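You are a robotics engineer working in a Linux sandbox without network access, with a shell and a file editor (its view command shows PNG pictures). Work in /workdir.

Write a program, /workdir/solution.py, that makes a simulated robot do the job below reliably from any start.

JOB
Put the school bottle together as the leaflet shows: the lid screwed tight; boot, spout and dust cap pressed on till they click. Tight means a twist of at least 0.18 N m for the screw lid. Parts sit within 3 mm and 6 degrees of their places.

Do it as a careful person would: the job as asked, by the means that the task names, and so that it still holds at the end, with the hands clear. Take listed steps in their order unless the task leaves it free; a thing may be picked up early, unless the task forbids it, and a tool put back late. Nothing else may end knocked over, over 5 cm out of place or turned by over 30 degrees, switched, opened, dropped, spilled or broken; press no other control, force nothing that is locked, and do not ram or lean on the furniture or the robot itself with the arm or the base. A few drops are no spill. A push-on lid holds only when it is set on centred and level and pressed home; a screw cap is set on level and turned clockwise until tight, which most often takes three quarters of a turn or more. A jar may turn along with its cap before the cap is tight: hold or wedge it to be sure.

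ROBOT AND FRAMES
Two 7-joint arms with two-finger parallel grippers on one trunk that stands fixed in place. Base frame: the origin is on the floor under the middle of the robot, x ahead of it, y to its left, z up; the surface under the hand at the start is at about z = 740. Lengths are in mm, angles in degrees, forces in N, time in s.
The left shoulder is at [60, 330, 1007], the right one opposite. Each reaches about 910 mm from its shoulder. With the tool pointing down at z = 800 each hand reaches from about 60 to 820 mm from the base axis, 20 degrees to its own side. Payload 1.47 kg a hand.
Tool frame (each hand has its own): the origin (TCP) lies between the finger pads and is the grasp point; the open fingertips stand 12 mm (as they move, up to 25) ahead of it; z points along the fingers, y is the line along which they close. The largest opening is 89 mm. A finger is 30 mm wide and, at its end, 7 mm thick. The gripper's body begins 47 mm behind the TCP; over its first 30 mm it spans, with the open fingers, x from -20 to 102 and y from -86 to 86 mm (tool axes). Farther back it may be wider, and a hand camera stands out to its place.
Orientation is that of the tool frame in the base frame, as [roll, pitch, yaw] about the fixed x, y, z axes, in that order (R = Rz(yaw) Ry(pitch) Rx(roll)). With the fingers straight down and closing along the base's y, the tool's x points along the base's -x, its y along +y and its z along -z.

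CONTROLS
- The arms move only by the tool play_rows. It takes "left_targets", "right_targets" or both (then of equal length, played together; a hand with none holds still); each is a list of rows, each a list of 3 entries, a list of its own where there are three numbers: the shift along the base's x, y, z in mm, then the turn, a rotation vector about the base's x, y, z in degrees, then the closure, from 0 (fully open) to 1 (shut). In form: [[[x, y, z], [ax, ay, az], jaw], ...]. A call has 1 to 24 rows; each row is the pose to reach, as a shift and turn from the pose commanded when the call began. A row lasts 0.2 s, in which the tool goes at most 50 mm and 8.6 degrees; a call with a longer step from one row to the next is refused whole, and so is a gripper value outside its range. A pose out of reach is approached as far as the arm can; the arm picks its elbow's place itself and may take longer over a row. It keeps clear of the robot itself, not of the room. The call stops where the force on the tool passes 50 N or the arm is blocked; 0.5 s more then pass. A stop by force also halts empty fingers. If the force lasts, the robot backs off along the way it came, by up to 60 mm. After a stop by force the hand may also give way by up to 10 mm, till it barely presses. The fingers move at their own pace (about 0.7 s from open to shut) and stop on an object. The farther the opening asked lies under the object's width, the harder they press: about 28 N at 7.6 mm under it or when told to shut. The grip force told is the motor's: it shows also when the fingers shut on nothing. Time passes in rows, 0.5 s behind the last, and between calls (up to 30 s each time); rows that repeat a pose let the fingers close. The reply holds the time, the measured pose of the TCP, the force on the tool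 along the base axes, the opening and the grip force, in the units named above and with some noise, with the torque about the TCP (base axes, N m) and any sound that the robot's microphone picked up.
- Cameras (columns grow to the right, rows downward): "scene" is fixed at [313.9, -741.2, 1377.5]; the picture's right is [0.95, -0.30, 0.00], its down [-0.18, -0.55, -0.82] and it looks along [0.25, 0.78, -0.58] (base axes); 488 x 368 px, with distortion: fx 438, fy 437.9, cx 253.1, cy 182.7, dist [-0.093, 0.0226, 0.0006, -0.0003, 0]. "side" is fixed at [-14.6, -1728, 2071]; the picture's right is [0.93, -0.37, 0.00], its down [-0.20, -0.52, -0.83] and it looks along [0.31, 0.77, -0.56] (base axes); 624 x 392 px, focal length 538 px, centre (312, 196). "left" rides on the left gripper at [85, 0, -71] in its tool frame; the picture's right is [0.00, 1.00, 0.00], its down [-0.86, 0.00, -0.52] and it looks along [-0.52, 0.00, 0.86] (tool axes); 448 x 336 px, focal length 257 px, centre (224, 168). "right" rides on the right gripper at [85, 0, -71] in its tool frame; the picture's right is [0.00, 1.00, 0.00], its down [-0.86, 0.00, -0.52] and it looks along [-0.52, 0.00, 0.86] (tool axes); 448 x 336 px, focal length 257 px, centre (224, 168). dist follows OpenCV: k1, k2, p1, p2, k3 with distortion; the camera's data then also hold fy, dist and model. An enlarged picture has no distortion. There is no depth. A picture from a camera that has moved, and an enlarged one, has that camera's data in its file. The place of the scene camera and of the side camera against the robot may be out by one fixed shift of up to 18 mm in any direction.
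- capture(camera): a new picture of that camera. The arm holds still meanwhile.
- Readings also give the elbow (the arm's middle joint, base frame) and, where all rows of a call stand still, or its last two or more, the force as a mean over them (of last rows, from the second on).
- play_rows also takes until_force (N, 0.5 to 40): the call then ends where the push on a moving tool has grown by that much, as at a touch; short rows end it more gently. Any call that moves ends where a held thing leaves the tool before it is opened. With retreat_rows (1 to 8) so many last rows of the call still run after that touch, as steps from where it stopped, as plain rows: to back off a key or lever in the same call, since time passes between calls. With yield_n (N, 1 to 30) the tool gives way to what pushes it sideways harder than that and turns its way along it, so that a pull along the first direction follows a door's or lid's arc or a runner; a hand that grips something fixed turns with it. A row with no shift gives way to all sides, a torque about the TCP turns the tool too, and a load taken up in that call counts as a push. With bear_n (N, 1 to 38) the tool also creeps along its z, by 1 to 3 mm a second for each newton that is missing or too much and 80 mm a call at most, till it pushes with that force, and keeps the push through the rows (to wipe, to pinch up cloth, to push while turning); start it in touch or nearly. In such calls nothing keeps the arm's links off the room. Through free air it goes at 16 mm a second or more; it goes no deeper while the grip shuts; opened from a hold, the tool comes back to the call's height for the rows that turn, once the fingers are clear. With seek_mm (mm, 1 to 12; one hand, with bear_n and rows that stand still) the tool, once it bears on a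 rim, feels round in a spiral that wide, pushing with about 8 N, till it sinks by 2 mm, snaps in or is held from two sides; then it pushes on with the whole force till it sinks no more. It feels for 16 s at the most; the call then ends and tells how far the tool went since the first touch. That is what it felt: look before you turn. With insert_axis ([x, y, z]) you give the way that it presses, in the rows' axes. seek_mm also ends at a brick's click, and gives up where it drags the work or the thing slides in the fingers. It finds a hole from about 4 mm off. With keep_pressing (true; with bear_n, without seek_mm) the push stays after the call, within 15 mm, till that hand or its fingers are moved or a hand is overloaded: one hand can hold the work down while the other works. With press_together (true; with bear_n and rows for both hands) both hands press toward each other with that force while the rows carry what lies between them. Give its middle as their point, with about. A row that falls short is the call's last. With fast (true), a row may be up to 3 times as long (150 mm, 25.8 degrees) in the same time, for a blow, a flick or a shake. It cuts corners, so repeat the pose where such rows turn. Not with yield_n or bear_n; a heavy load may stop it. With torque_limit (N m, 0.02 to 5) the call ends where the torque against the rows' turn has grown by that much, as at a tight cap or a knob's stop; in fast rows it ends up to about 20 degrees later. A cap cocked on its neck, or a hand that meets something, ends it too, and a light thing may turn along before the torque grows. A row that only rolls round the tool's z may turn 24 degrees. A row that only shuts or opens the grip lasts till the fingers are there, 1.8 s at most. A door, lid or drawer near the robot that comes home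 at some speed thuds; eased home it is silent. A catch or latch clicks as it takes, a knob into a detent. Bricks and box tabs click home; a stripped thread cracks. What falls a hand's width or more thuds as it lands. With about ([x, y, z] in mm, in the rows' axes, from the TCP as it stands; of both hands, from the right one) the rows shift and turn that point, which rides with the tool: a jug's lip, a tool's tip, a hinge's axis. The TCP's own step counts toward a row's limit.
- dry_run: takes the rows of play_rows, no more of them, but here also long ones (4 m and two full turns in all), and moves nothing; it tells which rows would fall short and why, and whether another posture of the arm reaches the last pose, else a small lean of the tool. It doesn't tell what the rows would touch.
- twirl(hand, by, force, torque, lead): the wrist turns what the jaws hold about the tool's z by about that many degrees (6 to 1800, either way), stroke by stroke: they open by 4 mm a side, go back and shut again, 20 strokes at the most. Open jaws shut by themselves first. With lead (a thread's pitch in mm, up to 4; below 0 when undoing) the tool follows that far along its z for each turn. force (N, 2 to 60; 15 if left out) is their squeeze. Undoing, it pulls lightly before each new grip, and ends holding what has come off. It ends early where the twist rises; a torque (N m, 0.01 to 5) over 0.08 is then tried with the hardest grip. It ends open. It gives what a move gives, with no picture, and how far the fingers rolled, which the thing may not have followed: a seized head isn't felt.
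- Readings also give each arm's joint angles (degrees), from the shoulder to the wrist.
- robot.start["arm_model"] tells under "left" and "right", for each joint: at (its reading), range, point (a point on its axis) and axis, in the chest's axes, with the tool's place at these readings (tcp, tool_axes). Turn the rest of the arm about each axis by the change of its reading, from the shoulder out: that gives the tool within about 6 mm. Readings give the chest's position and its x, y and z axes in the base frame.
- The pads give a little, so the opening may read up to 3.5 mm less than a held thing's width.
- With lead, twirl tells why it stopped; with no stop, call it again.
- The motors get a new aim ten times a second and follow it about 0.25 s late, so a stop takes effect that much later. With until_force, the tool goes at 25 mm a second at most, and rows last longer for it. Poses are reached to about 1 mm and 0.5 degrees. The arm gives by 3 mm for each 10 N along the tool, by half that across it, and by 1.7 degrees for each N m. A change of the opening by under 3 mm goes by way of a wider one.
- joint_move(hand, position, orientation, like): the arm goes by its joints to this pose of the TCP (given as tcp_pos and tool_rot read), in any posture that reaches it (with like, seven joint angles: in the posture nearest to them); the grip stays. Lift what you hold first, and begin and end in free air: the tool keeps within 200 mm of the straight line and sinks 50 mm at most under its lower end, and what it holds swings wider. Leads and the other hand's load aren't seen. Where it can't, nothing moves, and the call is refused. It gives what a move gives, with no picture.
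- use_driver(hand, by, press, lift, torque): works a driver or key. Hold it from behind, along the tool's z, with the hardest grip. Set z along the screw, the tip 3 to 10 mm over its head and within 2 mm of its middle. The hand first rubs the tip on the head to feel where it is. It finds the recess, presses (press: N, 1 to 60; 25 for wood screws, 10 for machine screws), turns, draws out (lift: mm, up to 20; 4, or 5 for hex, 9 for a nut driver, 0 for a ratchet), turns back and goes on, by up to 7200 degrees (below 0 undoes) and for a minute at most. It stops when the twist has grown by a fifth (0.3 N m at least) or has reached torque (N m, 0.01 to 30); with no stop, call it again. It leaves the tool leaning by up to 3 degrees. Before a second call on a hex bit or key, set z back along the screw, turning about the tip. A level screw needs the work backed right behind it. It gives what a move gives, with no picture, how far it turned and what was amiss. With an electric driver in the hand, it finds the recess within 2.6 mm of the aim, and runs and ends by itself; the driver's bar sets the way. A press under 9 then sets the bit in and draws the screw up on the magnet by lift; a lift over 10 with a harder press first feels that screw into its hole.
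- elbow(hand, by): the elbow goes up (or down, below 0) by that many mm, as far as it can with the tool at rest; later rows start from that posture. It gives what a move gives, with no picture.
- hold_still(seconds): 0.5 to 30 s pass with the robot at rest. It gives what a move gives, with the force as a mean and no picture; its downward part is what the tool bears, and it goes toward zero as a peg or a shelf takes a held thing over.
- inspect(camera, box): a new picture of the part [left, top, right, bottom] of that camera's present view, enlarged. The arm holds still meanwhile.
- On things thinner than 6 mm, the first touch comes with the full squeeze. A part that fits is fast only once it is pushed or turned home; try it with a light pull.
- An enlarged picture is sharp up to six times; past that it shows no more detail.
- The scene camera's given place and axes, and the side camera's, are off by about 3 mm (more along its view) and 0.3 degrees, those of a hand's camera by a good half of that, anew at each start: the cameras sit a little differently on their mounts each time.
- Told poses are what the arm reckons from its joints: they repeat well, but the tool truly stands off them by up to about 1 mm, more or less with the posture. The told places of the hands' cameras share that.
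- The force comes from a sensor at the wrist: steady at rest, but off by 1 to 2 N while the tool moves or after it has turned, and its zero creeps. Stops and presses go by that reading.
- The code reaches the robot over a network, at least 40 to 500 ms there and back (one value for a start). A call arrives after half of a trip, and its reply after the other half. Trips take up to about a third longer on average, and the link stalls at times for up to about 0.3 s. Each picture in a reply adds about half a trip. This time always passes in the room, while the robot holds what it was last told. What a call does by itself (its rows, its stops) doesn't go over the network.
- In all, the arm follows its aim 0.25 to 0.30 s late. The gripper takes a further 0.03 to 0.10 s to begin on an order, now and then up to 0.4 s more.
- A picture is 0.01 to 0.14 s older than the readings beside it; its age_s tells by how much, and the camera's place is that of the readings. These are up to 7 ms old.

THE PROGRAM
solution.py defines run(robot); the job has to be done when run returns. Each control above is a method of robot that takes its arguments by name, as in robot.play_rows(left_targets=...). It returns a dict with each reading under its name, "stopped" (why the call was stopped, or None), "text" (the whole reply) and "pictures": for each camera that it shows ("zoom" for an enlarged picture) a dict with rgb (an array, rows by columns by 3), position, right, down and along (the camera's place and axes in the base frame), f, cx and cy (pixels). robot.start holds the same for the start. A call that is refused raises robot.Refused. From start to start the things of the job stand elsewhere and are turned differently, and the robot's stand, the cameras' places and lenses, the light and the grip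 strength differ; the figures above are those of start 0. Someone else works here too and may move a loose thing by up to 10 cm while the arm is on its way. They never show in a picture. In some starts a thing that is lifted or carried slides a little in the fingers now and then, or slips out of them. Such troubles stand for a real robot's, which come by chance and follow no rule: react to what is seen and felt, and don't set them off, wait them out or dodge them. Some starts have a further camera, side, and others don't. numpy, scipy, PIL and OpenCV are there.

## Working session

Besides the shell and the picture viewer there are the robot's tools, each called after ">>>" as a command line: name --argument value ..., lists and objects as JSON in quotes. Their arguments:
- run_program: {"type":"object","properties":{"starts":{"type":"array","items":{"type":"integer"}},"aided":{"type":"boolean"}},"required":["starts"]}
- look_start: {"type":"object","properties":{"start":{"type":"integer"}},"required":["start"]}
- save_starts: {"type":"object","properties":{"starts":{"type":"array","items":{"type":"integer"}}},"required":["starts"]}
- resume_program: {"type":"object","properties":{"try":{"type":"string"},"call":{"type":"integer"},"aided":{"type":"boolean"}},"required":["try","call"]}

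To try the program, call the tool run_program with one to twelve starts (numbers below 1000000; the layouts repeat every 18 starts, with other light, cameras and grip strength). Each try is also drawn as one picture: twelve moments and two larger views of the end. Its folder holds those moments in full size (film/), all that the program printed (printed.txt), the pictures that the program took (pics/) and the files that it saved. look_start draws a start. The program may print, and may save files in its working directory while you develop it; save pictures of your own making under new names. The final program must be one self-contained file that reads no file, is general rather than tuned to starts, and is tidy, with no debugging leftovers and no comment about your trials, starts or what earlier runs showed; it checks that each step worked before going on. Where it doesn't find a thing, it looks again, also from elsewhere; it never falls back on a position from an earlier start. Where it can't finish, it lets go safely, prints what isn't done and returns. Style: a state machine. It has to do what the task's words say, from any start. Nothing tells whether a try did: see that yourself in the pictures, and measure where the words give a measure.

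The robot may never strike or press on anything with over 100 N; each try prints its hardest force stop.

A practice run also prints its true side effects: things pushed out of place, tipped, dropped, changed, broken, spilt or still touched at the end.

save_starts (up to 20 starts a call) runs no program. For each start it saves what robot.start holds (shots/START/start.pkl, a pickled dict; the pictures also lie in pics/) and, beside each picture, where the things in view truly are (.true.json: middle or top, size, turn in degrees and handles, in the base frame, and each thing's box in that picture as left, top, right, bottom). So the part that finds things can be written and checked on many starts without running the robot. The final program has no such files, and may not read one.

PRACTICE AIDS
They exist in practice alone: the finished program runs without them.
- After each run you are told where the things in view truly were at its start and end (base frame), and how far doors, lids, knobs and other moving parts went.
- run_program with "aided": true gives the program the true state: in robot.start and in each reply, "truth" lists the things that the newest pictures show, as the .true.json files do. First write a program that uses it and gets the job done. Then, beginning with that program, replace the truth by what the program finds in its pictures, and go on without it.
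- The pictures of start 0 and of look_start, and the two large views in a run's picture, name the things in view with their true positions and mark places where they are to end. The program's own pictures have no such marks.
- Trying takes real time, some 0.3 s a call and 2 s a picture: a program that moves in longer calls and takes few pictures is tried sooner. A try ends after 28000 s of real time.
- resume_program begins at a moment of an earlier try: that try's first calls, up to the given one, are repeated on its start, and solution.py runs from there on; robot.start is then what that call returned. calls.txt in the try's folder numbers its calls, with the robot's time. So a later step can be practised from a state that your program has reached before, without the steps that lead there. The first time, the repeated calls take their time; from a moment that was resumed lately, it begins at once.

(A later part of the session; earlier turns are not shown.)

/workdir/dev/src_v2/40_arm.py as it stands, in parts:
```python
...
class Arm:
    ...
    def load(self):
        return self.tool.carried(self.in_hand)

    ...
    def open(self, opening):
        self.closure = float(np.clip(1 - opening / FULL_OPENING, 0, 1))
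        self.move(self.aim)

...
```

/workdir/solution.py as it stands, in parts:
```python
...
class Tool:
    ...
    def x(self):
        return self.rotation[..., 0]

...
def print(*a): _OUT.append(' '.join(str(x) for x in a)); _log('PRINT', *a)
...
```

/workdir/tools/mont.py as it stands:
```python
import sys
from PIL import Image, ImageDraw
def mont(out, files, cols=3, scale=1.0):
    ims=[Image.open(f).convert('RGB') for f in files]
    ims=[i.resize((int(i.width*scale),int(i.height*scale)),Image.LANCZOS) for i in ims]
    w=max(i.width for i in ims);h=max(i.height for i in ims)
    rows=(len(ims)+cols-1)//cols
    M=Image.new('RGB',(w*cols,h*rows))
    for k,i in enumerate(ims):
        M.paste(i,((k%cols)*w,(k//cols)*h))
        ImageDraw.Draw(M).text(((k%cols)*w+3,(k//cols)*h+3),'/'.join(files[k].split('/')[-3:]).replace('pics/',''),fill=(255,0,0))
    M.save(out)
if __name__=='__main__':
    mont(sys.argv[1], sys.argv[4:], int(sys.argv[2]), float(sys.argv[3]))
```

>>> run_program --starts '[202,206,210]' --aided true

```text
start 202: the program ran to its end; ended at 705 s after 456 calls; force stops 0; side effects: none; picture: runs/042_start202/film.png
truly, at the start (base frame, mm): bottle boot middle [472.0, -43.0, 753.0], turned 139.0 degrees; carry ring middle [407.0, -211.0, 762.0], turned -171.0 degrees; drinking straw middle [696.0, -98.0, 753.0], turned 158.0 degrees; sealing ring middle [495.0, -197.0, 760.0], turned 99.0 degrees; school bottle middle [752.0, -250.0, 813.0], turned -86.0 degrees; screw lid middle [638.0, 123.0, 761.0], turned -106.0 degrees; drinking spout middle [605.0, 8.0, 755.0], turned -143.0 degrees; dust cap middle [572.0, -66.0, 764.0], turned 174.0 degrees; drying stand middle [490.0, -197.0, 770.0], turned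 -81.0 degrees; plait tassel middle [723.0, 322.0, 754.0], turned -90.0 degrees; moon ornament middle [716.0, 400.0, 750.0], turned -90.0 degrees
truly, at the end (base frame, mm): bottle boot middle [474.0, -47.0, 753.0], turned 139.0 degrees; carry ring middle [461.0, -48.0, 871.0], turned -177.0 degrees; drinking straw middle [475.0, -47.0, 837.0], turned 157.0 degrees; sealing ring middle [475.0, -47.0, 896.0], turned 169.0 degrees; school bottle middle [474.0, -47.0, 818.0], turned 47.0 degrees; screw lid middle [474.0, -47.0, 897.0], turned -162.0 degrees; drinking spout middle [474.0, -47.0, 924.0], turned 52.0 degrees; dust cap middle [474.0, -47.0, 926.0], turned 45.0 degrees
The lid bears 0.27 N m.; The bottle is put together.

start 206: the program ran to its end; ended at 892 s after 638 calls; force stops 0; side effects: none; picture: runs/042_start206/film.png
truly, at the start (base frame, mm): bottle boot middle [478.0, 146.0, 753.0], turned -139.0 degrees; carry ring middle [474.0, -141.0, 762.0], turned -166.0 degrees; drinking straw middle [628.0, -153.0, 763.0], turned 50.0 degrees; sealing ring middle [560.0, -119.0, 760.0], turned 105.0 degrees; school bottle middle [494.0, -4.0, 813.0], turned -87.0 degrees; screw lid middle [586.0, 87.0, 761.0], turned 155.0 degrees; drinking spout middle [360.0, 3.0, 755.0], turned -51.0 degrees; dust cap middle [671.0, 53.0, 764.0], turned 119.0 degrees; drying stand middle [555.0, -120.0, 770.0], turned -76.0 degrees; plait tassel middle [673.0, 422.0, 754.0], turned -90.0 degrees; moon ornament middle [666.0, 500.0, 750.0], turned -90.0 degrees; jewellery tray middle [713.0, 455.0, 745.0], turned -90.0 degrees; large head jewel middle [753.0, 415.0, 750.0], turned -90.0 degrees
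truly, at the end (base frame, mm): bottle boot middle [480.0, 147.0, 753.0], turned -144.0 degrees; carry ring middle [466.0, 148.0, 871.0], turned 177.0 degrees; drinking straw middle [479.0, 147.0, 837.0], turned 161.0 degrees; sealing ring middle [479.0, 148.0, 896.0], turned -131.0 degrees; school bottle middle [480.0, 147.0, 818.0], turned 47.0 degrees; screw lid middle [480.0, 147.0, 897.0], turned 78.0 degrees; drinking spout middle [480.0, 147.0, 924.0], turned 168.0 degrees; dust cap middle [480.0, 147.0, 926.0], turned -49.0 degrees; heat knob middle [488.0, -660.0, 749.0], turned -40.0 degrees
The lid bears 0.38 N m.; CARRY: stopped in row 8 (left hand): the held thing left the tool; PUT_DOWN: stopped in row 7 (right hand): the held thing left the tool; CARRY: stopped in row 12 (left hand): the held thing left the tool; The bottle is put together.

start 210: the program ran to its end; ended at 661 s after 502 calls; force stops 0; side effects: none; picture: runs/042_start210/film.png
truly, at the start (base frame, mm): bottle boot middle [550.0, 201.0, 753.0], turned 167.0 degrees; carry ring middle [426.0, -136.0, 762.0], turned -158.0 degrees; drinking straw middle [724.0, 42.0, 753.0], turned 0.0 degrees; sealing ring middle [509.0, -102.0, 760.0], turned 112.0 degrees; school bottle middle [557.0, 30.0, 813.0], turned -100.0 degrees; screw lid middle [422.0, 178.0, 761.0], turned -180.0 degrees; drinking spout middle [461.0, 94.0, 755.0], turned 29.0 degrees; dust cap middle [684.0, 184.0, 764.0], turned 104.0 degrees; drying stand middle [504.0, -104.0, 770.0], turned -68.0 degrees
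truly, at the end (base frame, mm): bottle boot middle [429.0, 1.0, 753.0], turned 53.0 degrees; carry ring middle [443.0, 0.0, 871.0], turned -1.0 degrees; drinking straw middle [430.0, 1.0, 837.0], turned -142.0 degrees; sealing ring middle [430.0, 1.0, 896.0], turned -110.0 degrees; school bottle middle [429.0, 1.0, 818.0], turned -93.0 degrees; screw lid middle [429.0, 1.0, 897.0], turned 145.0 degrees; drinking spout middle [429.0, 1.0, 924.0], turned -131.0 degrees; dust cap middle [429.0, 1.0, 926.0], turned -36.0 degrees; heat knob middle [538.0, -660.0, 749.0], turned -40.0 degrees
SET_ON: the carry ring stops 23 mm above its place; SET_ON: something keeps the left hand off its aim; SET_ON: the carry ring has slipped; PUT_DOWN: no hand finds room or reach to put the carry ring down; RECOVER: stopped in row 1 (left hand): the held thing left the tool; The lid bears 0.36 N m.; The bottle is put together.
```

```bash
cd /workdir && cat > dev/peek.py <<'EOF'
import numpy as np
def run(robot):
    s = robot.start
    for side in ('left', 'right'):
        print(side, s[side+'_tcp_pos'], s[side+'_tool_rot'], 'F', s[side+'_contact_force'], 'T', s[side+'_ft_torque'], 'w', s[side+'_width'], s[side+'_grip_force'], s[side+'_joint angles'])
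    print([x[:250] for x in s['text'].split('\n') if not x.startswith(('left_', 'left j', 'right_', 'right j', 'chest'))])
    for cam in ('left', 'right', 'scene'):
        r = robot.capture(camera=cam)
    print([(t['name'], t['centre'], t['tilt']) for t in r.get('truth', ()) if 'centre' in t and t['centre'][2] > 800 ])
EOF
cp dev/peek.py solution.py
```

```text
(no output)
```

>>> resume_program --try "041_start206" --call 501 --aided true

```text
start 206: the program ran to its end; ended at 706 s after 3 calls; force stops 0; side effects: sb lid is still touched; sb spout is still touched; picture: runs/043_start206/film.png
truly, at the start (base frame, mm): bottle boot middle [478.0, 146.0, 753.0], turned -139.0 degrees; carry ring middle [474.0, -141.0, 762.0], turned -166.0 degrees; drinking straw middle [628.0, -153.0, 763.0], turned 50.0 degrees; sealing ring middle [560.0, -119.0, 760.0], turned 105.0 degrees; school bottle middle [494.0, -4.0, 813.0], turned -87.0 degrees; screw lid middle [586.0, 87.0, 761.0], turned 155.0 degrees; drinking spout middle [360.0, 3.0, 755.0], turned -51.0 degrees; dust cap middle [671.0, 53.0, 764.0], turned 119.0 degrees; drying stand middle [555.0, -120.0, 770.0], turned -76.0 degrees; plait tassel middle [673.0, 422.0, 754.0], turned -90.0 degrees; moon ornament middle [666.0, 500.0, 750.0], turned -90.0 degrees; jewellery tray middle [713.0, 455.0, 745.0], turned -90.0 degrees; large head jewel middle [753.0, 415.0, 750.0], turned -90.0 degrees
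truly, at the end (base frame, mm): bottle boot middle [511.0, 69.0, 753.0], turned -149.0 degrees; carry ring middle [498.0, 71.0, 871.0], turned 170.0 degrees; drinking straw middle [510.0, 70.0, 836.0], turned 159.0 degrees; sealing ring middle [510.0, 70.0, 896.0], turned -169.0 degrees; school bottle middle [511.0, 69.0, 818.0], turned 45.0 degrees; screw lid middle [510.0, 69.0, 897.0], turned 72.0 degrees; drinking spout middle [510.0, 69.0, 924.0], turned -118.0 degrees; dust cap middle [671.0, 53.0, 764.0], turned 119.0 degrees; drying stand middle [555.0, -120.0, 770.0], turned -76.0 degrees; bottle leaflet middle [853.0, 19.0, 873.0], turned -96.0 degrees; plait tassel middle [673.0, 422.0, 754.0], turned -90.0 degrees
left [299.6, 470.2, 1079.6] [179.8, -0.1, 68.9] F [-0.2, -0.3, 0.1] T [0.04, -0.05, 0.07] w 88.3 0.0 [-16.1, -40.0, -9.6, 132.3, -6.0, 87.2, 45.8]
right [510.3, 51.3, 923.1] [-128.6, 89.7, -38.6] F [-0.4, 1.0, 31.1] T [0.71, 0.26, 0.02] w 28.3 28.1 [6.7, 29.3, 12.6, 119.1, 102.1, 75.4, 29.4]
['clock: 705.3']
[('carry ring', [498.0, 71.0, 871.0], 0), ('drinking straw', [510.0, 70.0, 836.0], 0), ('sealing ring', [510.0, 70.0, 896.0], 0), ('school bottle', [511.0, 69.0, 818.0], 0), ('screw lid', [511.0, 69.0, 897.0], 0), ('drinking spout', [510.0, 69.0, 924.0], 1), ('bottle leaflet', [853.0, 19.0, 873.0], 0)]
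```

>>> resume_program --try "041_start206" --call 503 --aided true

```text
start 206: the program ran to its end; ended at 708 s after 3 calls; force stops 0; side effects: sb lid is still touched; picture: runs/044_start206/film.png
truly, at the start (base frame, mm): bottle boot middle [478.0, 146.0, 753.0], turned -139.0 degrees; carry ring middle [474.0, -141.0, 762.0], turned -166.0 degrees; drinking straw middle [628.0, -153.0, 763.0], turned 50.0 degrees; sealing ring middle [560.0, -119.0, 760.0], turned 105.0 degrees; school bottle middle [494.0, -4.0, 813.0], turned -87.0 degrees; screw lid middle [586.0, 87.0, 761.0], turned 155.0 degrees; drinking spout middle [360.0, 3.0, 755.0], turned -51.0 degrees; dust cap middle [671.0, 53.0, 764.0], turned 119.0 degrees; drying stand middle [555.0, -120.0, 770.0], turned -76.0 degrees; plait tassel middle [673.0, 422.0, 754.0], turned -90.0 degrees; moon ornament middle [666.0, 500.0, 750.0], turned -90.0 degrees; jewellery tray middle [713.0, 455.0, 745.0], turned -90.0 degrees; large head jewel middle [753.0, 415.0, 750.0], turned -90.0 degrees
truly, at the end (base frame, mm): bottle boot middle [511.0, 69.0, 754.0], turned -149.0 degrees; carry ring middle [495.0, 71.0, 872.0], turned 170.0 degrees; school bottle middle [509.0, 69.0, 819.0], turned 44.0 degrees; screw lid middle [507.0, 68.0, 898.0], turned 72.0 degrees; drinking spout middle [507.0, 68.0, 926.0], turned -118.0 degrees; dust cap middle [671.0, 53.0, 764.0], turned 119.0 degrees; drying stand middle [555.0, -120.0, 770.0], turned -76.0 degrees; bottle leaflet middle [853.0, 19.0, 873.0], turned -96.0 degrees; plait tassel middle [673.0, 422.0, 754.0], turned -90.0 degrees
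left [300.0, 470.3, 1079.5] [179.8, 0.0, 68.9] F [-0.4, -0.1, 0.1] T [0.01, -0.06, 0.08] w 88.3 0.0 [-16.1, -40.0, -9.6, 132.3, -6.0, 87.2, 45.8]
right [511.0, 51.0, 923.3] [-53.0, 90.0, 36.8] F [0.7, 0.1, 3.6] T [0.02, 0.08, 0.03] w 45.2 0.1 [6.6, 29.4, 12.8, 119.2, 102.4, 75.6, 29.3]
['clock: 707.2']
[('carry ring', [495.0, 71.0, 872.0], 1), ('school bottle', [509.0, 69.0, 819.0], 1), ('screw lid', [507.0, 68.0, 898.0], 1), ('drinking spout', [507.0, 68.0, 926.0], 1), ('bottle leaflet', [853.0, 19.0, 873.0], 0)]
```

```bash
cd /workdir && cat > tools/poses.py <<'EOF'
import json,sys,glob,numpy as np
np.set_printoptions(precision=2,suppress=True)
d=glob.glob('/workdir/runs/'+sys.argv[1]+'*')[0]; a,b=int(sys.argv[2]),int(sys.argv[3])
calls=[l.split() for l in open(d+'/calls.txt')]
pics=sorted((p for p in glob.glob(d+'/pics/*.json') if not p.endswith('true.json') and int(p.split('/')[-1].split('_')[0])>0), key=lambda p:int(p.split('/')[-1].split('_')[0]))
C=np.array([[0.0, -0.8555, -0.5178], [1.0, 0.0, 0.0], [0.0, -0.5178, 0.8555]])
k=0; t0=0; line=''
for c in calls:
    n,t=int(c[0]),float(c[1]); p=None
    if c[3] in('capture','inspect'): p=pics[k]; k+=1
    if a<=n<=b:
        if p:
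            j=json.load(open(p));T=np.column_stack([j['right'],j['down'],j['along']])@C.T
            print(line,f"| #{n} t{t}",p.split('/')[-1][:-5],(np.array(j['position'])-T@[85,0,-71]).round(),'x',T[:,0],'z',T[:,2]); line=''
        elif c[3]!='hold_still': line+=f"{n}:{c[3][:2]}{t-t0:.1f} "
    t0=t
print(line)
EOF
grep -n twirl runs/041_start210/calls.txt; python3 tools/poses.py 041_start210 395 560 | cut -c1-330
```

```text
405:405 521.4 s twirl
395:pl4.9 396:pl1.8 397:pl0.8 398:pl4.8 399:pl2.4 400:pl0.8  | #402 t479.6 446_zoom [421.  -9. 983.] x [-0.18  0.98 -0.  ] z [-0. -0. -1.]
403:pl0.9 404:pl2.6 405:tw38.3 406:pl1.5 407:pl0.8 408:pl0.8 409:pl0.9 410:pl1.0 411:pl1.6 412:pl4.1 413:el1.2 414:pl0.8 415:pl1.2 416:pl2.0 417:pl3.9  | #419 t542.4 464_zoom [421.  -8. 973.] x [ 0.99 -0.17 -0.  ] z [-0. -0. -1.]
420:pl1.1  | #422 t544.6 467_zoom [353.   5. 972.] x [ 0.99 -0.17 -0.  ] z [-0. -0. -1.]
423:pl3.6 424:el1.0 425:pl2.0 426:pl3.9 427:pl1.5  | #429 t557.8 475_zoom [457.  99. 839.] x [ 0.34 -0.94  0.07] z [ 0.02 -0.07 -1.  ]
430:pl0.9 431:pl3.2  | #433 t563.1 479_zoom [461.  94. 774.] x [ 0.34 -0.94  0.07] z [ 0.02 -0.07 -1.  ]
434:pl0.9 435:pl1.6 436:pl2.0 437:pl1.6 438:pl3.3  | #440 t573.6 486_zoom [420.  44. 969.] x [ 0.   -1.    0.07] z [-0.   -0.07 -1.  ]
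441:pl1.8  | #443 t576.5 489_zoom [422.  -7. 969.] x [ 0.   -1.    0.07] z [-0.   -0.07 -1.  ]
444:pl1.8 445:pl0.8 446:pl0.8 447:pl0.8 448:pl0.8 449:pl0.9 450:pl0.8 451:pl0.8 452:pl0.9 453:pl1.0 454:pl1.6 455:pl1.0  | #457 t589.7 504_zoom [422.  -8. 995.] x [ 0. -1.  0.] z [-0. -0. -1.]
458:pl1.1  | #460 t591.9 507_zoom [410.  61. 995.] x [ 0.17 -0.98 -0.  ] z [-0.  0. -1.]
461:pl3.7 462:pl1.1 463:pl4.0 464:pl2.2  | #466 t604.0 513_zoom [682. 183. 850.] x [0.77 0.64 0.  ] z [-0.  0. -1.]
467:pl1.0 468:pl3.0  | #470 t609.1 518_zoom [684. 185. 784.] x [0.76 0.64 0.  ] z [-0.  0. -1.]
471:pl1.1 472:pl0.8 473:pl0.8 474:pl1.8 475:pl1.6 476:pl3.4 477:pl0.9 478:pl1.4 479:pl2.4 480:pl1.5 481:pl1.8  | #483 t627.8 531_zoom [ 421.   -8. 1005.] x [ 0.64 -0.77  0.  ] z [ 0. -0. -1.]
484:pl1.2  | #486 t630.2 534_zoom [ 376.   46. 1005.] x [ 0.64 -0.77  0.  ] z [ 0. -0. -1.]
487:pl2.5  | #489 t633.8 537_left [ 504.  -33. 1090.] x [ 0.65 -0.76 -0.01] z [-0.01  0.   -1.  ]
 | #490 t634.1 538_zoom [ 504.  -33. 1090.] x [ 0.65 -0.76 -0.01] z [-0.01  0.   -1.  ]
491:pl1.3 492:pl4.3  | #494 t640.9 542_left [ 521.  231. 1100.] x [0. 1. 0.] z [-0.  0. -1.]
 | #495 t641.1 543_zoom [ 521.  231. 1100.] x [0. 1. 0.] z [-0.  0. -1.]
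496:pl3.0 497:pl1.2 498:pl2.3  | #500 t648.9 549_right [ 520. -270. 1100.] x [-0. -1.  0.] z [-0. -0. -1.]
501:pl1.1 502:pl2.9 503:pl1.5  | #505 t655.6 554_zoom [589. 109. 850.] x [ 0.5  -0.86 -0.  ] z [ 0.01  0.   -1.  ]
506:pl1.0 507:pl3.1  | #509 t660.9 558_zoom [592. 108. 785.] x [ 0.5  -0.86 -0.  ] z [ 0.  0. -1.]
510:pl0.9 511:pl1.6 512:pl1.6 513:pl3.8  | #515 t670.0 564_zoom [ 421.   43. 1002.] x [ 0. -1. -0.] z [-0.  0. -1.]
516:pl1.9  | #518 t673.1 567_zoom [ 421.   -8. 1002.] x [ 0.01 -1.   -0.01] z [ 0.    0.01 -1.  ]
519:pl1.7 520:pl0.8 521:pl0.9 522:pl0.8 523:pl0.8 524:pl0.8 525:pl0.8 526:pl0.9 527:pl0.8 528:pl0.9 529:pl0.9 530:pl0.8 531:pl0.8 532:pl1.0 533:pl0.9 534:pl0.8 535:pl0.8 536:pl0.8 537:pl0.9 538:pl0.8 539:pl0.8 540:pl0.8 541:pl0.8 542:pl0.8 543:pl0.9 544:pl0.8 545:pl1.0 546:pl1.6 547:pl0.9  | #549 t700.3 599_zoom [ 421.   -8. 100
550:pl1.1  | #552 t702.6 602_zoom [ 409.   61. 1006.] x [ 0.18 -0.98 -0.  ] z [-0.  0. -1.]
553:pl3.6 554:el1.1 
```

>>> resume_program --try "041_start210" --call 476 --aided true

```text
start 210: the program ran to its end; ended at 619 s after 3 calls; force stops 1, the hardest at 50 N; side effects: none; picture: runs/045_start210/film.png
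truly, at the start (base frame, mm): bottle boot middle [550.0, 201.0, 753.0], turned 167.0 degrees; carry ring middle [426.0, -136.0, 762.0], turned -158.0 degrees; drinking straw middle [724.0, 42.0, 753.0], turned 0.0 degrees; sealing ring middle [509.0, -102.0, 760.0], turned 112.0 degrees; school bottle middle [557.0, 30.0, 813.0], turned -100.0 degrees; screw lid middle [422.0, 178.0, 761.0], turned -180.0 degrees; drinking spout middle [461.0, 94.0, 755.0], turned 29.0 degrees; dust cap middle [684.0, 184.0, 764.0], turned 104.0 degrees; drying stand middle [504.0, -104.0, 770.0], turned -68.0 degrees
truly, at the end (base frame, mm): bottle boot middle [420.0, -7.0, 753.0], turned 34.0 degrees; carry ring middle [407.0, -5.0, 871.0], turned 171.0 degrees; drinking straw middle [420.0, -7.0, 837.0], turned 32.0 degrees; sealing ring middle [420.0, -7.0, 896.0], turned -148.0 degrees; school bottle middle [420.0, -7.0, 818.0], turned -112.0 degrees; screw lid middle [420.0, -7.0, 897.0], turned -31.0 degrees; drinking spout middle [420.0, -7.0, 924.0], turned 10.0 degrees; dust cap middle [591.0, 110.0, 764.0], turned 43.0 degrees; drying stand middle [504.0, -103.0, 770.0], turned -68.0 degrees; bottle leaflet middle [913.0, 14.0, 873.0], turned -86.0 degrees; plait tassel middle [723.0, 422.0, 754.0], turned -90.0 degrees; large head jewel middle [803.0, 415.0, 750.0], turned -90.0 degrees; jewellery tray middle [763.0, 455.0, 745.0], turned -90.0 degrees
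left [578.5, 112.6, 812.4] [-179.3, -0.4, -40.3] F [0.1, -0.2, 0.0] T [0.02, 0.02, -0.01] w 0.0 22.9 [6.9, 29.2, 17.9, 105.9, -12.8, 46.2, -8.8]
right [300.1, -470.5, 1080.3] [-180.0, 0.0, -130.3] F [0.0, 0.2, 0.1] T [-0.03, -0.01, 0.0] w 45.2 0.0 [-15.2, -40.0, -10.1, 132.0, -6.4, 87.5, 107.6]
['clock: 618.6', 'stops so far: 1, the hardest at 50 N', 'stopped in row 13 (left hand): the force on the tool passed its limit at 50 N (the readings are from after the stop); the commanded pose is now the measured one']
[('carry ring', [407.0, -5.0, 871.0], 0), ('drinking straw', [420.0, -7.0, 837.0], 0), ('sealing ring', [420.0, -7.0, 896.0], 0), ('school bottle', [420.0, -7.0, 818.0], 0), ('screw lid', [420.0, -7.0, 897.0], 0), ('drinking spout', [420.0, -7.0, 924.0], 0), ('bottle leaflet', [913.0, 14.0, 873.0], 0)]
```

```bash
cd /workdir && python3 tools/poses.py 041_start202 195 330 | cut -c1-230
```

```text
 | #196 t312.9 231_left [ 520.  231. 1100.] x [-0.    1.    0.01] z [-0.    0.01 -1.  ]
 | #197 t313.4 232_zoom [ 520.  231. 1100.] x [-0.    1.    0.01] z [-0.    0.01 -1.  ]
 | #198 t314.1 233_zoom [ 520.  231. 1100.] x [-0.    1.    0.01] z [-0.    0.01 -1.  ]
 | #199 t314.7 234_zoom [ 520.  231. 1100.] x [-0.    1.    0.01] z [-0.    0.01 -1.  ]
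 | #200 t315.4 235_zoom [ 520.  231. 1100.] x [-0.    1.    0.01] z [-0.    0.01 -1.  ]
 | #201 t317.2 236_zoom [ 520.  231. 1100.] x [-0.    1.    0.01] z [-0.    0.01 -1.  ]
 | #202 t318.1 237_zoom [ 520.  231. 1100.] x [-0.    1.    0.01] z [-0.    0.01 -1.  ]
203:pl5.6 204:pl2.0  | #206 t327.2 242_zoom [475.  89. 949.] x [-0. -1. -0.] z [ 0.  0. -1.]
207:pl4.2  | #209 t333.0 245_zoom [475.  89. 949.] x [ 0.87  0.5  -0.  ] z [ 0.   -0.01 -1.  ]
210:pl9.3 211:pl1.2 212:pl4.9  | #214 t350.1 251_right [ 520. -270. 1100.] x [-0. -1.  0.] z [-0. -0. -1.]
 | #215 t350.5 252_zoom [ 520. -270. 1100.] x [-0. -1.  0.] z [-0. -0. -1.]
216:pl1.4 217:pl3.1 218:el1.4  | #220 t358.0 257_zoom [472.  89. 930.] x [ 0.64 -0.77 -0.  ] z [ 0.  0. -1.]
221:pl1.4 222:pl3.2  | #224 t364.2 262_zoom [470.  90. 864.] x [ 0.64 -0.77  0.01] z [ 0. -0. -1.]
225:pl1.7 226:pl2.0 227:pl1.9 228:pl2.2  | #230 t373.6 268_zoom [461.  21. 908.] x [ 0.17 -0.99  0.01] z [ 0.   -0.01 -1.  ]
231:pl2.1  | #233 t377.3 271_zoom [471. -43. 908.] x [ 0.17 -0.99  0.01] z [ 0.   -0.01 -1.  ]
234:pl2.1 235:pl1.0 236:pl1.0 237:pl1.1 238:pl1.1 239:pl1.0 240:pl1.0 241:pl1.0 242:pl1.0 243:pl1.1 244:pl1.0 245:pl1.1 246:pl1.0 247:pl1.0 248:pl1.1 249:pl1.0 250:pl1.0 251:pl1.1 252:pl1.0 253:pl1.2 254:pl2.0 255:pl1.3  | #257 t4
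258:pl1.4  | #260 t407.0 300_zoom [437.  17. 945.] x [ 0.5  -0.87  0.  ] z [ 0. -0. -1.]
261:pl3.9 262:jo4.2 263:pl1.3 264:pl4.6 265:pl2.0  | #267 t424.6 307_zoom [ 422. -209.  849.] x [0.94 0.34 0.01] z [ 0.01 -0.   -1.  ]
268:pl2.0 269:pl3.2  | #271 t431.4 312_zoom [ 422. -210.  785.] x [0.94 0.34 0.01] z [ 0.01 -0.   -1.  ]
272:pl1.2 273:pl1.9 274:pl1.8 275:pl3.5  | #277 t441.4 318_zoom [423. -52. 935.] x [0.98 0.17 0.01] z [ 0.01  0.   -1.  ]
278:pl2.2  | #280 t445.2 321_zoom [473. -44. 935.] x [0.98 0.17 0.01] z [ 0.01  0.   -1.  ]
281:pl2.0 282:pl1.0 283:pl1.0 284:pl1.0 285:pl1.1 286:pl1.1 287:pl1.0 288:pl1.0 289:pl1.0 290:pl1.2 291:pl1.0 292:pl1.0 293:pl1.0 294:pl1.1 295:pl1.0 296:pl1.1 297:pl1.0 298:pl1.1 299:pl1.0 300:pl1.1 301:pl1.1 302:pl1.2 303:pl1.8 
307:pl1.7  | #309 t477.2 352_zoom [408. -68. 946.] x [0.94 0.35 0.  ] z [ 0.  0. -1.]
310:pl5.3 311:pl1.4 312:pl3.4 313:pl1.6  | #315 t490.4 358_zoom [510.  54. 881.] x [ 0.15  0.4  -0.9 ] z [-0.31 -0.85 -0.43]
316:pl5.2 317:pl1.1 318:pl1.9 319:pl1.1 320:pl2.0 321:pl1.0 322:pl1.1 323:pl1.4 324:pl2.4 325:pl1.7 326:pl1.0 327:pl1.8 328:pl1.3 329:pl3.2 
```

```bash
cd /workdir && grep -H -o "passed its limit at [0-9]* N" runs/*/log.txt | sort | uniq -c | tail -30; ls runs | grep -c -E "^0(2[5-9]|3|4)"; python3 tools/poses.py 041_start202 329 510 | cut -c1-230 | head -70
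```

```text
      2 runs/021_start2/log.txt:passed its limit at 50 N
      2 runs/021_start2/log.txt:passed its limit at 56 N
      2 runs/021_start2/log.txt:passed its limit at 60 N
      2 runs/028_start105/log.txt:passed its limit at 50 N
104
329:pl3.2  | #331 t518.2 375_left [ 574.   39. 1039.] x [0.98 0.17 0.01] z [ 0.01 -0.   -1.  ]
 | #332 t518.8 376_zoom [ 574.   39. 1039.] x [0.98 0.17 0.01] z [ 0.01 -0.   -1.  ]
333:pl1.2 334:pl2.8  | #336 t524.5 380_left [ 520.  229. 1100.] x [ 0.  1. -0.] z [ 0. -0. -1.]
 | #337 t524.9 381_zoom [ 520.  229. 1100.] x [ 0.  1. -0.] z [ 0. -0. -1.]
 | #338 t525.5 382_zoom [ 520.  229. 1100.] x [ 0.  1. -0.] z [ 0. -0. -1.]
 | #339 t526.1 383_zoom [ 520.  229. 1100.] x [ 0.  1. -0.] z [ 0. -0. -1.]
 | #340 t527.1 385_zoom [ 520.  229. 1100.] x [ 0.  1. -0.] z [ 0. -0. -1.]
 | #341 t527.8 386_zoom [ 520.  229. 1100.] x [ 0.  1. -0.] z [ 0. -0. -1.]
342:pl3.0 343:el1.5 344:pl1.2 345:pl3.3  | #347 t538.3 392_right [ 520. -271. 1100.] x [ 0. -1.  0.] z [-0. -0. -1.]
348:pl2.6 349:pl1.0 350:pl1.1 351:pl2.0  | #353 t546.6 398_right [ 517.  -62. 1041.] x [ 0.34 -0.94  0.  ] z [ 0. -0. -1.]
354:pl1.8  | #356 t550.1 401_right [ 442. -106. 1041.] x [ 0.34 -0.94  0.  ] z [ 0. -0. -1.]
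 | #357 t550.5 402_zoom [ 442. -106. 1041.] x [ 0.34 -0.94  0.  ] z [ 0. -0. -1.]
358:pl3.1 359:pl1.0 360:pl3.4  | #362 t559.6 408_left [ 520.  231. 1100.] x [-0.  1.  0.] z [ 0.  0. -1.]
 | #363 t560.1 409_zoom [ 520.  231. 1100.] x [-0.  1.  0.] z [ 0.  0. -1.]
 | #364 t560.6 410_zoom [ 520.  231. 1100.] x [-0.  1.  0.] z [ 0.  0. -1.]
 | #365 t561.3 411_zoom [ 520.  231. 1100.] x [-0.  1.  0.] z [ 0.  0. -1.]
 | #366 t562.9 412_zoom [ 520.  231. 1100.] x [-0.  1.  0.] z [ 0.  0. -1.]
 | #367 t563.9 413_zoom [ 520.  231. 1100.] x [-0.  1.  0.] z [ 0.  0. -1.]
368:pl3.9 369:pl1.0 370:pl3.3  | #372 t573.7 418_right [ 519. -271. 1101.] x [ 0. -1.  0.] z [ 0.01 -0.   -1.  ]
373:pl2.5 374:pl1.0 375:pl1.1 376:pl2.0  | #378 t581.9 424_right [ 515.  -61. 1040.] x [ 0.34 -0.94  0.  ] z [-0.01 -0.   -1.  ]
379:pl1.7  | #381 t585.2 428_right [ 441. -105. 1040.] x [ 0.34 -0.94  0.  ] z [-0. -0. -1.]
 | #382 t585.7 429_zoom [ 441. -105. 1040.] x [ 0.34 -0.94  0.  ] z [-0. -0. -1.]
383:pl3.8 384:pl1.0 385:pl3.5  | #387 t595.6 434_left [ 520.  230. 1100.] x [-0.  1. -0.] z [-0. -0. -1.]
 | #388 t596.1 435_zoom [ 520.  230. 1100.] x [-0.  1. -0.] z [-0. -0. -1.]
 | #389 t596.8 436_zoom [ 520.  230. 1100.] x [-0.  1. -0.] z [-0. -0. -1.]
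 | #390 t597.5 437_zoom [ 520.  230. 1100.] x [-0.  1. -0.] z [-0. -0. -1.]
 | #391 t599.0 438_zoom [ 520.  230. 1100.] x [-0.  1. -0.] z [-0. -0. -1.]
 | #392 t599.8 439_zoom [ 520.  230. 1100.] x [-0.  1. -0.] z [-0. -0. -1.]
393:pl3.8 394:pl1.9 395:pl2.4  | #397 t609.5 444_right [ 519. -271. 1101.] x [-0.01 -1.    0.  ] z [-0. -0. -1.]
398:pl1.7 399:pl1.0 400:pl1.1 401:pl2.1  | #403 t617.0 451_right [ 516.  -61. 1040.] x [ 0.34 -0.94 -0.  ] z [ 0.  0. -1.]
404:pl1.7  | #406 t620.3 454_right [ 441. -105. 1040.] x [ 0.34 -0.94 -0.  ] z [ 0.  0. -1.]
 | #407 t620.8 455_zoom [ 441. -105. 1040.] x [ 0.34 -0.94 -0.  ] z [ 0.  0. -1.]
408:pl3.8 409:pl1.9 410:pl2.6  | #412 t630.7 460_left [ 520.  230. 1099.] x [-0.  1. -0.] z [ 0.01 -0.   -1.  ]
 | #413 t631.2 461_zoom [ 520.  230. 1099.] x [-0.  1. -0.] z [ 0.01 -0.   -1.  ]
 | #414 t631.8 462_zoom [ 520.  230. 1099.] x [-0.  1. -0.] z [ 0.01 -0.   -1.  ]
 | #415 t632.4 463_zoom [ 520.  230. 1099.] x [-0.  1. -0.] z [ 0.01 -0.   -1.  ]
 | #416 t634.3 464_zoom [ 520.  230. 1099.] x [-0.  1. -0.] z [ 0.01 -0.   -1.  ]
 | #417 t635.3 465_zoom [ 520.  230. 1099.] x [-0.  1. -0.] z [ 0.01 -0.   -1.  ]
418:pl3.3 419:pl1.8 420:pl2.5  | #422 t644.4 470_right [ 519. -271. 1101.] x [-0. -1.  0.] z [ 0. -0. -1.]
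423:pl1.7 424:pl1.0 425:pl1.0 426:pl2.1  | #428 t651.8 477_right [ 516.  -62. 1041.] x [ 0.34 -0.94  0.  ] z [-0. -0. -1.]
429:pl1.8  | #431 t655.2 480_right [ 441. -106. 1041.] x [ 0.34 -0.94  0.  ] z [-0. -0. -1.]
 | #432 t655.7 481_zoom [ 441. -106. 1041.] x [ 0.34 -0.94  0.  ] z [-0. -0. -1.]
433:pl3.2 434:pl1.0 435:pl2.7  | #437 t664.1 486_left [ 520.  230. 1100.] x [-0.  1.  0.] z [ 0.  0. -1.]
 | #438 t664.7 487_zoom [ 520.  230. 1100.] x [-0.  1.  0.] z [ 0.  0. -1.]
 | #439 t665.3 488_zoom [ 520.  230. 1100.] x [-0.  1.  0.] z [ 0.  0. -1.]
 | #440 t665.9 489_zoom [ 520.  230. 1100.] x [-0.  1.  0.] z [ 0.  0. -1.]
 | #441 t667.1 490_zoom [ 520.  230. 1100.] x [-0.  1.  0.] z [ 0.  0. -1.]
 | #442 t668.0 491_zoom [ 520.  230. 1100.] x [-0.  1.  0.] z [ 0.  0. -1.]
443:pl3.8 444:pl1.0 445:pl3.2  | #447 t677.6 496_right [ 520. -271. 1101.] x [-0. -1.  0.] z [ 0. -0. -1.]
448:pl2.4 449:pl1.0 450:pl1.1 451:pl2.0  | #453 t685.7 503_right [ 515.  -62. 1041.] x [ 0.34 -0.94  0.01] z [ 0.01 -0.   -1.  ]
454:pl1.8  | #456 t689.1 506_right [ 441. -106. 1041.] x [ 0.34 -0.94  0.  ] z [ 0. -0. -1.]
 | #457 t689.5 507_zoom [ 441. -106. 1041.] x [ 0.34 -0.94  0.  ] z [ 0. -0. -1.]
458:pl3.2 459:pl1.8 460:pl2.6  | #462 t698.8 512_left [ 520.  230. 1099.] x [ 0.  1. -0.] z [ 0. -0. -1.]
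 | #463 t699.3 513_zoom [ 520.  230. 1099.] x [ 0.  1. -0.] z [ 0. -0. -1.]
 | #464 t699.8 514_zoom [ 520.  230. 1099.] x [ 0.  1. -0.] z [ 0. -0. -1.]
 | #465 t700.4 515_zoom [ 520.  230. 1099.] x [ 0.  1. -0.] z [ 0. -0. -1.]
 | #466 t701.5 516_zoom [ 520.  230. 1099.] x [ 0.  1. -0.] z [ 0. -0. -1.]
 | #467 t702.2 517_zoom [ 520.  230. 1099.] x [ 0.  1. -0.] z [ 0. -0. -1.]
468:pl3.8 469:pl1.0 470:pl3.3  | #472 t711.9 522_right [ 519. -271. 1101.] x [-0. -1.  0.] z [ 0. -0. -1.]
473:pl2.5 474:pl1.0 475:pl1.1 476:pl2.3  | #478 t720.3 528_right [ 515.  -62. 1041.] x [ 0.34 -0.94 -0.  ] z [-0. -0. -1.]
479:pl1.8  | #481 t723.9 532_right [ 441. -106. 1041.] x [ 0.34 -0.94 -0.  ] z [-0. -0. -1.]
 | #482 t724.3 533_zoom [ 441. -106. 1041.] x [ 0.34 -0.94 -0.  ] z [-0. -0. -1.]
483:pl3.1 484:pl1.0 485:pl3.4  | #487 t733.4 538_left [ 519.  230. 1100.] x [-0.  1.  0.] z [ 0.  0. -1.]
 | #488 t734.0 539_zoom [ 519.  230. 1100.] x [-0.  1.  0.] z [ 0.  0. -1.]
 | #489 t734.6 540_zoom [ 519.  230. 1100.] x [-0.  1.  0.] z [ 0.  0. -1.]
 | #490 t735.2 541_zoom [ 519.  230. 1100.] x [-0.  1.  0.] z [ 0.  0. -1.]
 | #491 t736.5 542_zoom [ 519.  230. 1100.] x [-0.  1.  0.] z [ 0.  0. -1.]
 | #492 t737.4 543_zoom [ 519.  230. 1100.] x [-0.  1.  0.] z [ 0.  0. -1.]
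493:pl3.7 494:pl1.2 495:pl3.2  | #497 t747.2 548_right [ 520. -271. 1101.] x [ 0. -1.  0.] z [-0. -0. -1.]
498:pl2.4 499:pl1.1 500:pl1.0 501:pl1.1 502:pl1.1 503:pl1.0 504:pl2.5 
```

```bash
cd /workdir && python3 tools/poses.py 041_start202 60 196 | cut -c1-200 | grep -v "^ |" ; python3 tools/mont.py view/a.png 2 1.6 runs/041_start202/pics/380_left.png runs/041_start202/pics/401_right.png
```

```text
60:pl5.0 61:pl3.1  | #63 t104.8 079_left [ 520.  230. 1100.] x [ 0.01  1.   -0.01] z [ 0.   -0.01 -1.  ]
70:pl3.3 71:pl1.9 72:pl5.4 73:el1.4  | #75 t123.0 094_right [ 520. -270. 1101.] x [-0.01 -1.   -0.  ] z [-0.  0. -1.]
78:pl3.0 79:el1.4 80:pl1.2 81:pl4.4  | #83 t135.8 104_zoom [ 747. -250.  931.] x [ 1.   -0.    0.07] z [ 0.07 -0.   -1.  ]
84:pl1.2 85:pl3.3  | #87 t141.8 109_zoom [ 751. -250.  865.] x [ 1.   -0.    0.07] z [ 0.07 -0.   -1.  ]
88:pl1.7 89:pl1.9 90:pl2.8  | #92 t149.8 115_zoom [ 751. -249.  887.] x [ 1.   -0.    0.08] z [ 0.08 -0.   -1.  ]
93:pl4.0 94:pl1.1 95:pl1.6 96:pl1.0 97:pl2.4  | #99 t161.5 123_zoom [474. -43. 946.] x [0.94 0.34 0.01] z [ 0.01  0.   -1.  ]
100:pl1.6  | #102 t164.7 126_zoom [409. -68. 946.] x [0.94 0.34 0.01] z [ 0.01  0.   -1.  ]
103:pl3.6  | #105 t169.8 130_right [584.  31. 916.] x [0.94 0.34 0.  ] z [ 0. -0. -1.]
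107:pl4.8 108:pl1.0 109:pl2.7  | #111 t180.4 137_left [ 520.  230. 1100.] x [ 0.  1. -0.] z [ 0. -0. -1.]
117:pl3.1 118:pl2.0 119:pl2.5  | #121 t193.2 148_right [ 520. -270. 1101.] x [-0. -1.  0.] z [ 0. -0. -1.]
124:pl1.7 125:pl2.4 126:el1.4  | #128 t201.4 156_zoom [ 707. -297.  845.] x [ 0.77 -0.58 -0.26] z [-0.1   0.3  -0.95]
129:pl2.9 130:pl2.6  | #132 t208.5 160_zoom [ 607. -177.  846.] x [ 0.77 -0.58  0.26] z [ 0.1  -0.3  -0.95]
133:pl1.2 134:pl4.0  | #136 t215.3 165_zoom [ 613. -197.  783.] x [ 0.77 -0.58  0.26] z [ 0.09 -0.3  -0.95]
137:pl1.5 138:pl1.0 139:pl1.1 140:pl1.8 141:pl1.8 142:pl5.7 143:pl4.6 144:el1.1 145:pl1.0 146:pl1.1 147:pl1.0 148:pl1.0 149:pl1.1 150:pl1.1 151:pl1.0 152:pl1.0 153:pl1.0 154:pl1.1 155:pl1.0 156:pl1.0 
191:pl1.2 192:pl3.8 193:pl1.0 194:pl3.4  | #196 t312.9 231_left [ 520.  231. 1100.] x [-0.    1.    0.01] z [-0.    0.01 -1.  ]
```

View /workdir/view/a.png

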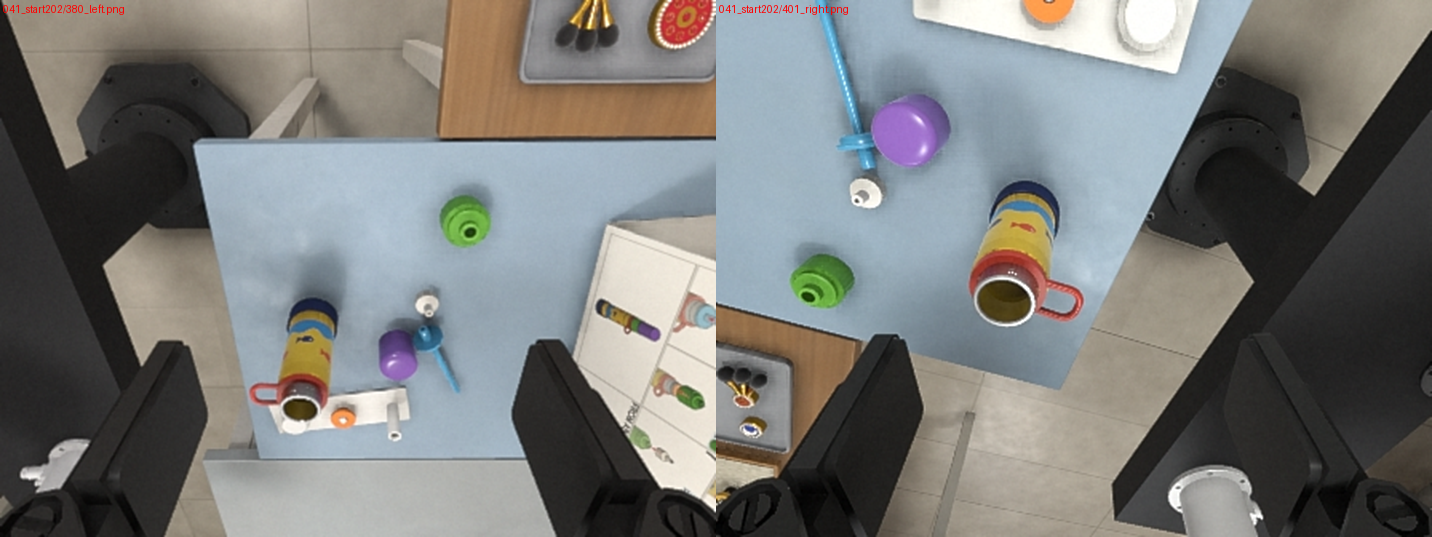

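```bash
cd /workdir && python3 tools/poses.py 041_start202 137 196 | grep -v "^ |" ; python3 tools/poses.py 041_start206 534 660 | grep -v "^ |" | cut -c1-330;  python3 tools/poses.py 041_start206 800 910 | grep -v "^ |" | cut -c1-630
```

```text
137:pl1.5 138:pl1.0 139:pl1.1 140:pl1.8 141:pl1.8 142:pl5.7 143:pl4.6 144:el1.1 145:pl1.0 146:pl1.1 147:pl1.0 148:pl1.0 149:pl1.1 150:pl1.1 151:pl1.0 152:pl1.0 153:pl1.0 154:pl1.1 155:pl1.0 156:pl1.0 157:pl1.1 158:pl1.2 159:pl1.9 160:pl1.1 161:pl1.7 162:pl4.1 163:pl1.0 164:pl1.1 165:pl1.1 166:pl1.0 167:pl1.0 168:pl1.1 169:pl1.0 170:pl1.0 171:pl1.1 172:pl1.0 173:pl1.0 174:pl1.1 175:pl1.0 176:pl1.1 177:pl1.0 178:pl1.1 179:pl1.0 180:pl1.1 181:pl5.2 182:pl3.7 183:el1.6 184:jo7.8 185:pl3.7 186:pl1.1  | #188 t300.9 222_right [408.  16. 917.] x [-0.98  0.18 -0.  ] z [ 0.  0. -1.]
191:pl1.2 192:pl3.8 193:pl1.0 194:pl3.4  | #196 t312.9 231_left [ 520.  231. 1100.] x [-0.    1.    0.01] z [-0.    0.01 -1.  ]

534:pl3.3 535:el1.2 536:pl0.8 537:pl2.5  | #539 t741.8 589_left [ 521.  230. 1100.] x [-0.  1.  0.] z [-0.  0. -1.]
541:pl3.1 542:pl1.2 543:pl2.5  | #545 t750.2 595_right [ 519. -270. 1101.] x [ 0.   -1.   -0.01] z [-0.    0.01 -1.  ]
547:pl3.3 548:pl1.3  | #550 t756.7 600_zoom [ 234. -221.  832.] x [ 0.86 -0.5   0.  ] z [ 0. -0. -1.]
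551:pl3.9 552:el1.1  | #554 t763.0 605_zoom [ 234. -221.  832.] x [0.01 1.   0.01] z [-0.    0.01 -1.  ]
555:pl3.2 556:pl1.3 557:pl4.8 558:pl2.5  | #560 t776.1 611_right [ 419. -140. 1100.] x [-0.86 -0.51 -0.  ] z [-0.    0.01 -1.  ]
562:pl3.3 563:pl5.0 564:pl2.9 565:pl1.3  | #567 t790.7 618_zoom [ 286. -101.  836.] x [-0.5  -0.86 -0.  ] z [-0.  0. -1.]
568:pl4.0  | #570 t795.9 621_zoom [ 287. -100.  836.] x [ 1. -0. -0.] z [-0.  0. -1.]
571:pl3.8 572:pl3.8 573:el1.3 574:pl0.9 575:pl3.8  | #577 t810.8 629_right [ 599. -150. 1101.] x [ 0.77 -0.64 -0.  ] z [ 0.  0. -1.]
578:pl2.5 579:pl4.1  | #581 t818.6 633_right [ 519. -229. 1100.] x [0. 1. 0.] z [-0.  0. -1.]
583:pl3.2 584:pl0.8 585:pl0.9 586:pl0.9 587:pl0.8 588:pl0.9 589:pl0.9 590:pl0.8 591:pl0.9 592:pl3.5  | #594 t834.1 646_zoom [509.  69. 995.] x [-0.64  0.77  0.  ] z [-0.  0. -1.]
595:pl1.2  | #597 t836.6 649_zoom [544.   9. 995.] x [-0.5   0.87  0.01] z [-0.01  0.   -1.  ]
598:pl3.9  | #600 t841.8 652_right [ 445.  129. 1068.] x [-0.98  0.18 -0.  ] z [ 0.    0.01 -1.  ]
605:pl1.3  | #607 t845.9 659_right [ 374.  100. 1068.] x [-0.94  0.34 -0.  ] z [ 0.    0.01 -1.  ]
611:pl1.4  | #613 t849.6 666_right [ 456.   71. 1068.] x [-0.87  0.5  -0.  ] z [ 0.01  0.   -1.  ]
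617:pl3.9 618:pl0.8 619:pl3.3  | #621 t859.8 674_left [ 520.  231. 1100.] x [-0.  1.  0.] z [-0.  0. -1.]
624:pl6.2 625:pl1.3  | #627 t869.6 680_zoom [285. 282. 836.] x [ 0.34 -0.94 -0.  ] z [-0.  0. -1.]
628:pl3.8  | #630 t874.7 683_zoom [285. 283. 836.] x [0.65 0.76 0.  ] z [ 0.  0. -1.]
631:pl3.7 632:pl1.9 633:pl0.8 634:pl4.7  | #636 t887.0 689_right [ 519. -270. 1101.] x [ 0. -1. -0.] z [-0.01  0.   -1.  ]
638:pl3.2 639:pl1.6 640:el1.2  | #642 t895.0 696_zoom [ 234. -221.  833.] x [ 0.86 -0.5   0.  ] z [ 0.  0. -1.]
643:pl3.9  | #645 t900.2 699_zoom [ 234. -220.  833.] x [0.   1.   0.01] z [-0.01  0.01 -1.  ]
646:pl3.2 647:pl1.3 648:pl4.9 649:pl2.4  | #651 t913.3 705_right [ 419. -140. 1101.] x [-0.86 -0.5   0.  ] z [-0.  0. -1.]
652:pl1.4 653:pl3.7  | #655 t919.6 709_right [ 600. -150. 1100.] x [ 0.76 -0.65 -0.01] z [-0.01  0.   -1.  ]
656:pl1.4 657:pl4.3  | #659 t926.5 713_right [ 519. -229. 1100.] x [-0.    1.    0.01] z [ 0.    0.01 -1.  ]

800:pl3.2 801:pl1.3  | #803 t1118.2 861_zoom [ 234. -221.  833.] x [ 0.87 -0.5   0.  ] z [-0. -0. -1.]
804:pl3.9 805:el1.1  | #807 t1124.4 865_zoom [ 234. -220.  833.] x [0. 1. 0.] z [ 0.  0. -1.]
808:pl3.4 809:pl1.3 810:pl4.9 811:pl2.4  | #813 t1137.7 871_right [ 419. -141. 1100.] x [-0.87 -0.5  -0.  ] z [-0.  0. -1.]
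815:pl3.2 816:pl5.0 817:pl3.0 818:pl1.4  | #820 t1152.2 878_zoom [286. -99. 837.] x [-0.5  -0.87 -0.  ] z [ 0.  0. -1.]
821:pl4.7  | #823 t1158.1 882_zoom [286. -99. 836.] x [ 1. -0. -0.] z [-0.  0. -1.]
824:pl3.6 825:pl4.5 826:el1.4 827:pl0.9 828:pl3.1  | #830 t1172.8 889_right [ 599. -150. 1100.] x [ 0.77 -0.64 -0.  ] z [ 0.  0. -1.]
831:pl1.4 832:pl4.0  | #834 t1179.5 893_right [ 519. -229. 1100.] x [-0.  1.  0.] z [ 0.  0. -1.]
837:pl5.5 838:pl4.5 839:pl0.9 840:pl0.8 841:pl0.9 842:pl0.9 843:pl0.8 844:pl0.9 845:pl0.9 846:pl0.9 847:pl0.8 848:pl0.9 849:pl0.9 850:pl0.8 851:pl0.9 852:pl0.9 853:pl0.8 854:pl0.9 855:pl0.9 856:pl0.9 857:pl0.8 858:pl0.9 859:pl0.9 860:pl0.8 861:pl0.9 862:pl0.9 863:pl0.8 864:pl0.9 865:pl0.9 866:pl0.9 867:pl0.8 868:pl0.9 869:pl0.9 870:pl0.8 871:pl0.9 872:pl0.9 873:pl0.8 874:pl0.9 875:pl0.9 876:pl0.9 877:pl0.9 878:pl0.8 879:pl0.9 880:pl0.9 881:pl0.9 882:pl0.8 883:pl0.9 884:pl0.8 885:pl0.9 886:pl0.9 887:pl0.9 888:pl0.8 889:pl0.9 890:pl0.9 891:pl0.9 892:pl0.8 893:pl0.9 894:pl0.9 895:pl0.8 896:pl0.9 897:pl0.9 898:pl0.8 899:pl0.9 
```

>>> resume_program --try "041_start202" --call 163 --aided true

```text
start 202: the program ran to its end; ended at 260 s after 3 calls; force stops 0; side effects: none; picture: runs/046_start202/film.png
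truly, at the start (base frame, mm): bottle boot middle [472.0, -43.0, 753.0], turned 139.0 degrees; carry ring middle [407.0, -211.0, 762.0], turned -171.0 degrees; drinking straw middle [696.0, -98.0, 753.0], turned 158.0 degrees; sealing ring middle [495.0, -197.0, 760.0], turned 99.0 degrees; school bottle middle [752.0, -250.0, 813.0], turned -86.0 degrees; screw lid middle [638.0, 123.0, 761.0], turned -106.0 degrees; drinking spout middle [605.0, 8.0, 755.0], turned -143.0 degrees; dust cap middle [572.0, -66.0, 764.0], turned 174.0 degrees; drying stand middle [490.0, -197.0, 770.0], turned -81.0 degrees; plait tassel middle [723.0, 322.0, 754.0], turned -90.0 degrees; moon ornament middle [716.0, 400.0, 750.0], turned -90.0 degrees
truly, at the end (base frame, mm): bottle boot middle [472.0, -43.0, 753.0], turned 139.0 degrees; carry ring middle [407.0, -211.0, 762.0], turned -171.0 degrees; drinking straw middle [633.0, -90.0, 753.0], turned -150.0 degrees; sealing ring middle [495.0, -197.0, 760.0], turned 99.0 degrees; school bottle middle [471.0, 90.0, 813.0], turned 59.0 degrees; screw lid middle [638.0, 123.0, 761.0], turned -106.0 degrees; drinking spout middle [605.0, 8.0, 755.0], turned -143.0 degrees; dust cap middle [570.0, -67.0, 764.0], turned 175.0 degrees; drying stand middle [490.0, -197.0, 770.0], turned -81.0 degrees
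left [300.1, 470.1, 1080.0] [-179.9, 0.0, 130.2] F [0.7, -0.7, -0.1] T [0.09, 0.11, 0.0] w 88.8 0.1 [-5.9, -41.2, -16.1, 131.8, -10.5, 88.4, 112.4]
right [437.8, 54.5, 998.5] [-133.2, -14.1, -27.6] F [0.7, -0.1, 0.8] T [-0.05, 0.23, 0.32] w 72.4 0.1 [96.7, 87.3, -116.1, 121.0, -59.4, -94.7, -175.5]
['clock: 258.4', 'right hand out of reach, approached as far as the arm can: row 1 (row 1: joint 6, 7 at its end (1 is at the shoulder); short by 1.0 mm and 7.0 degrees)']
[('school bottle', [471.0, 90.0, 813.0], 0)]
```

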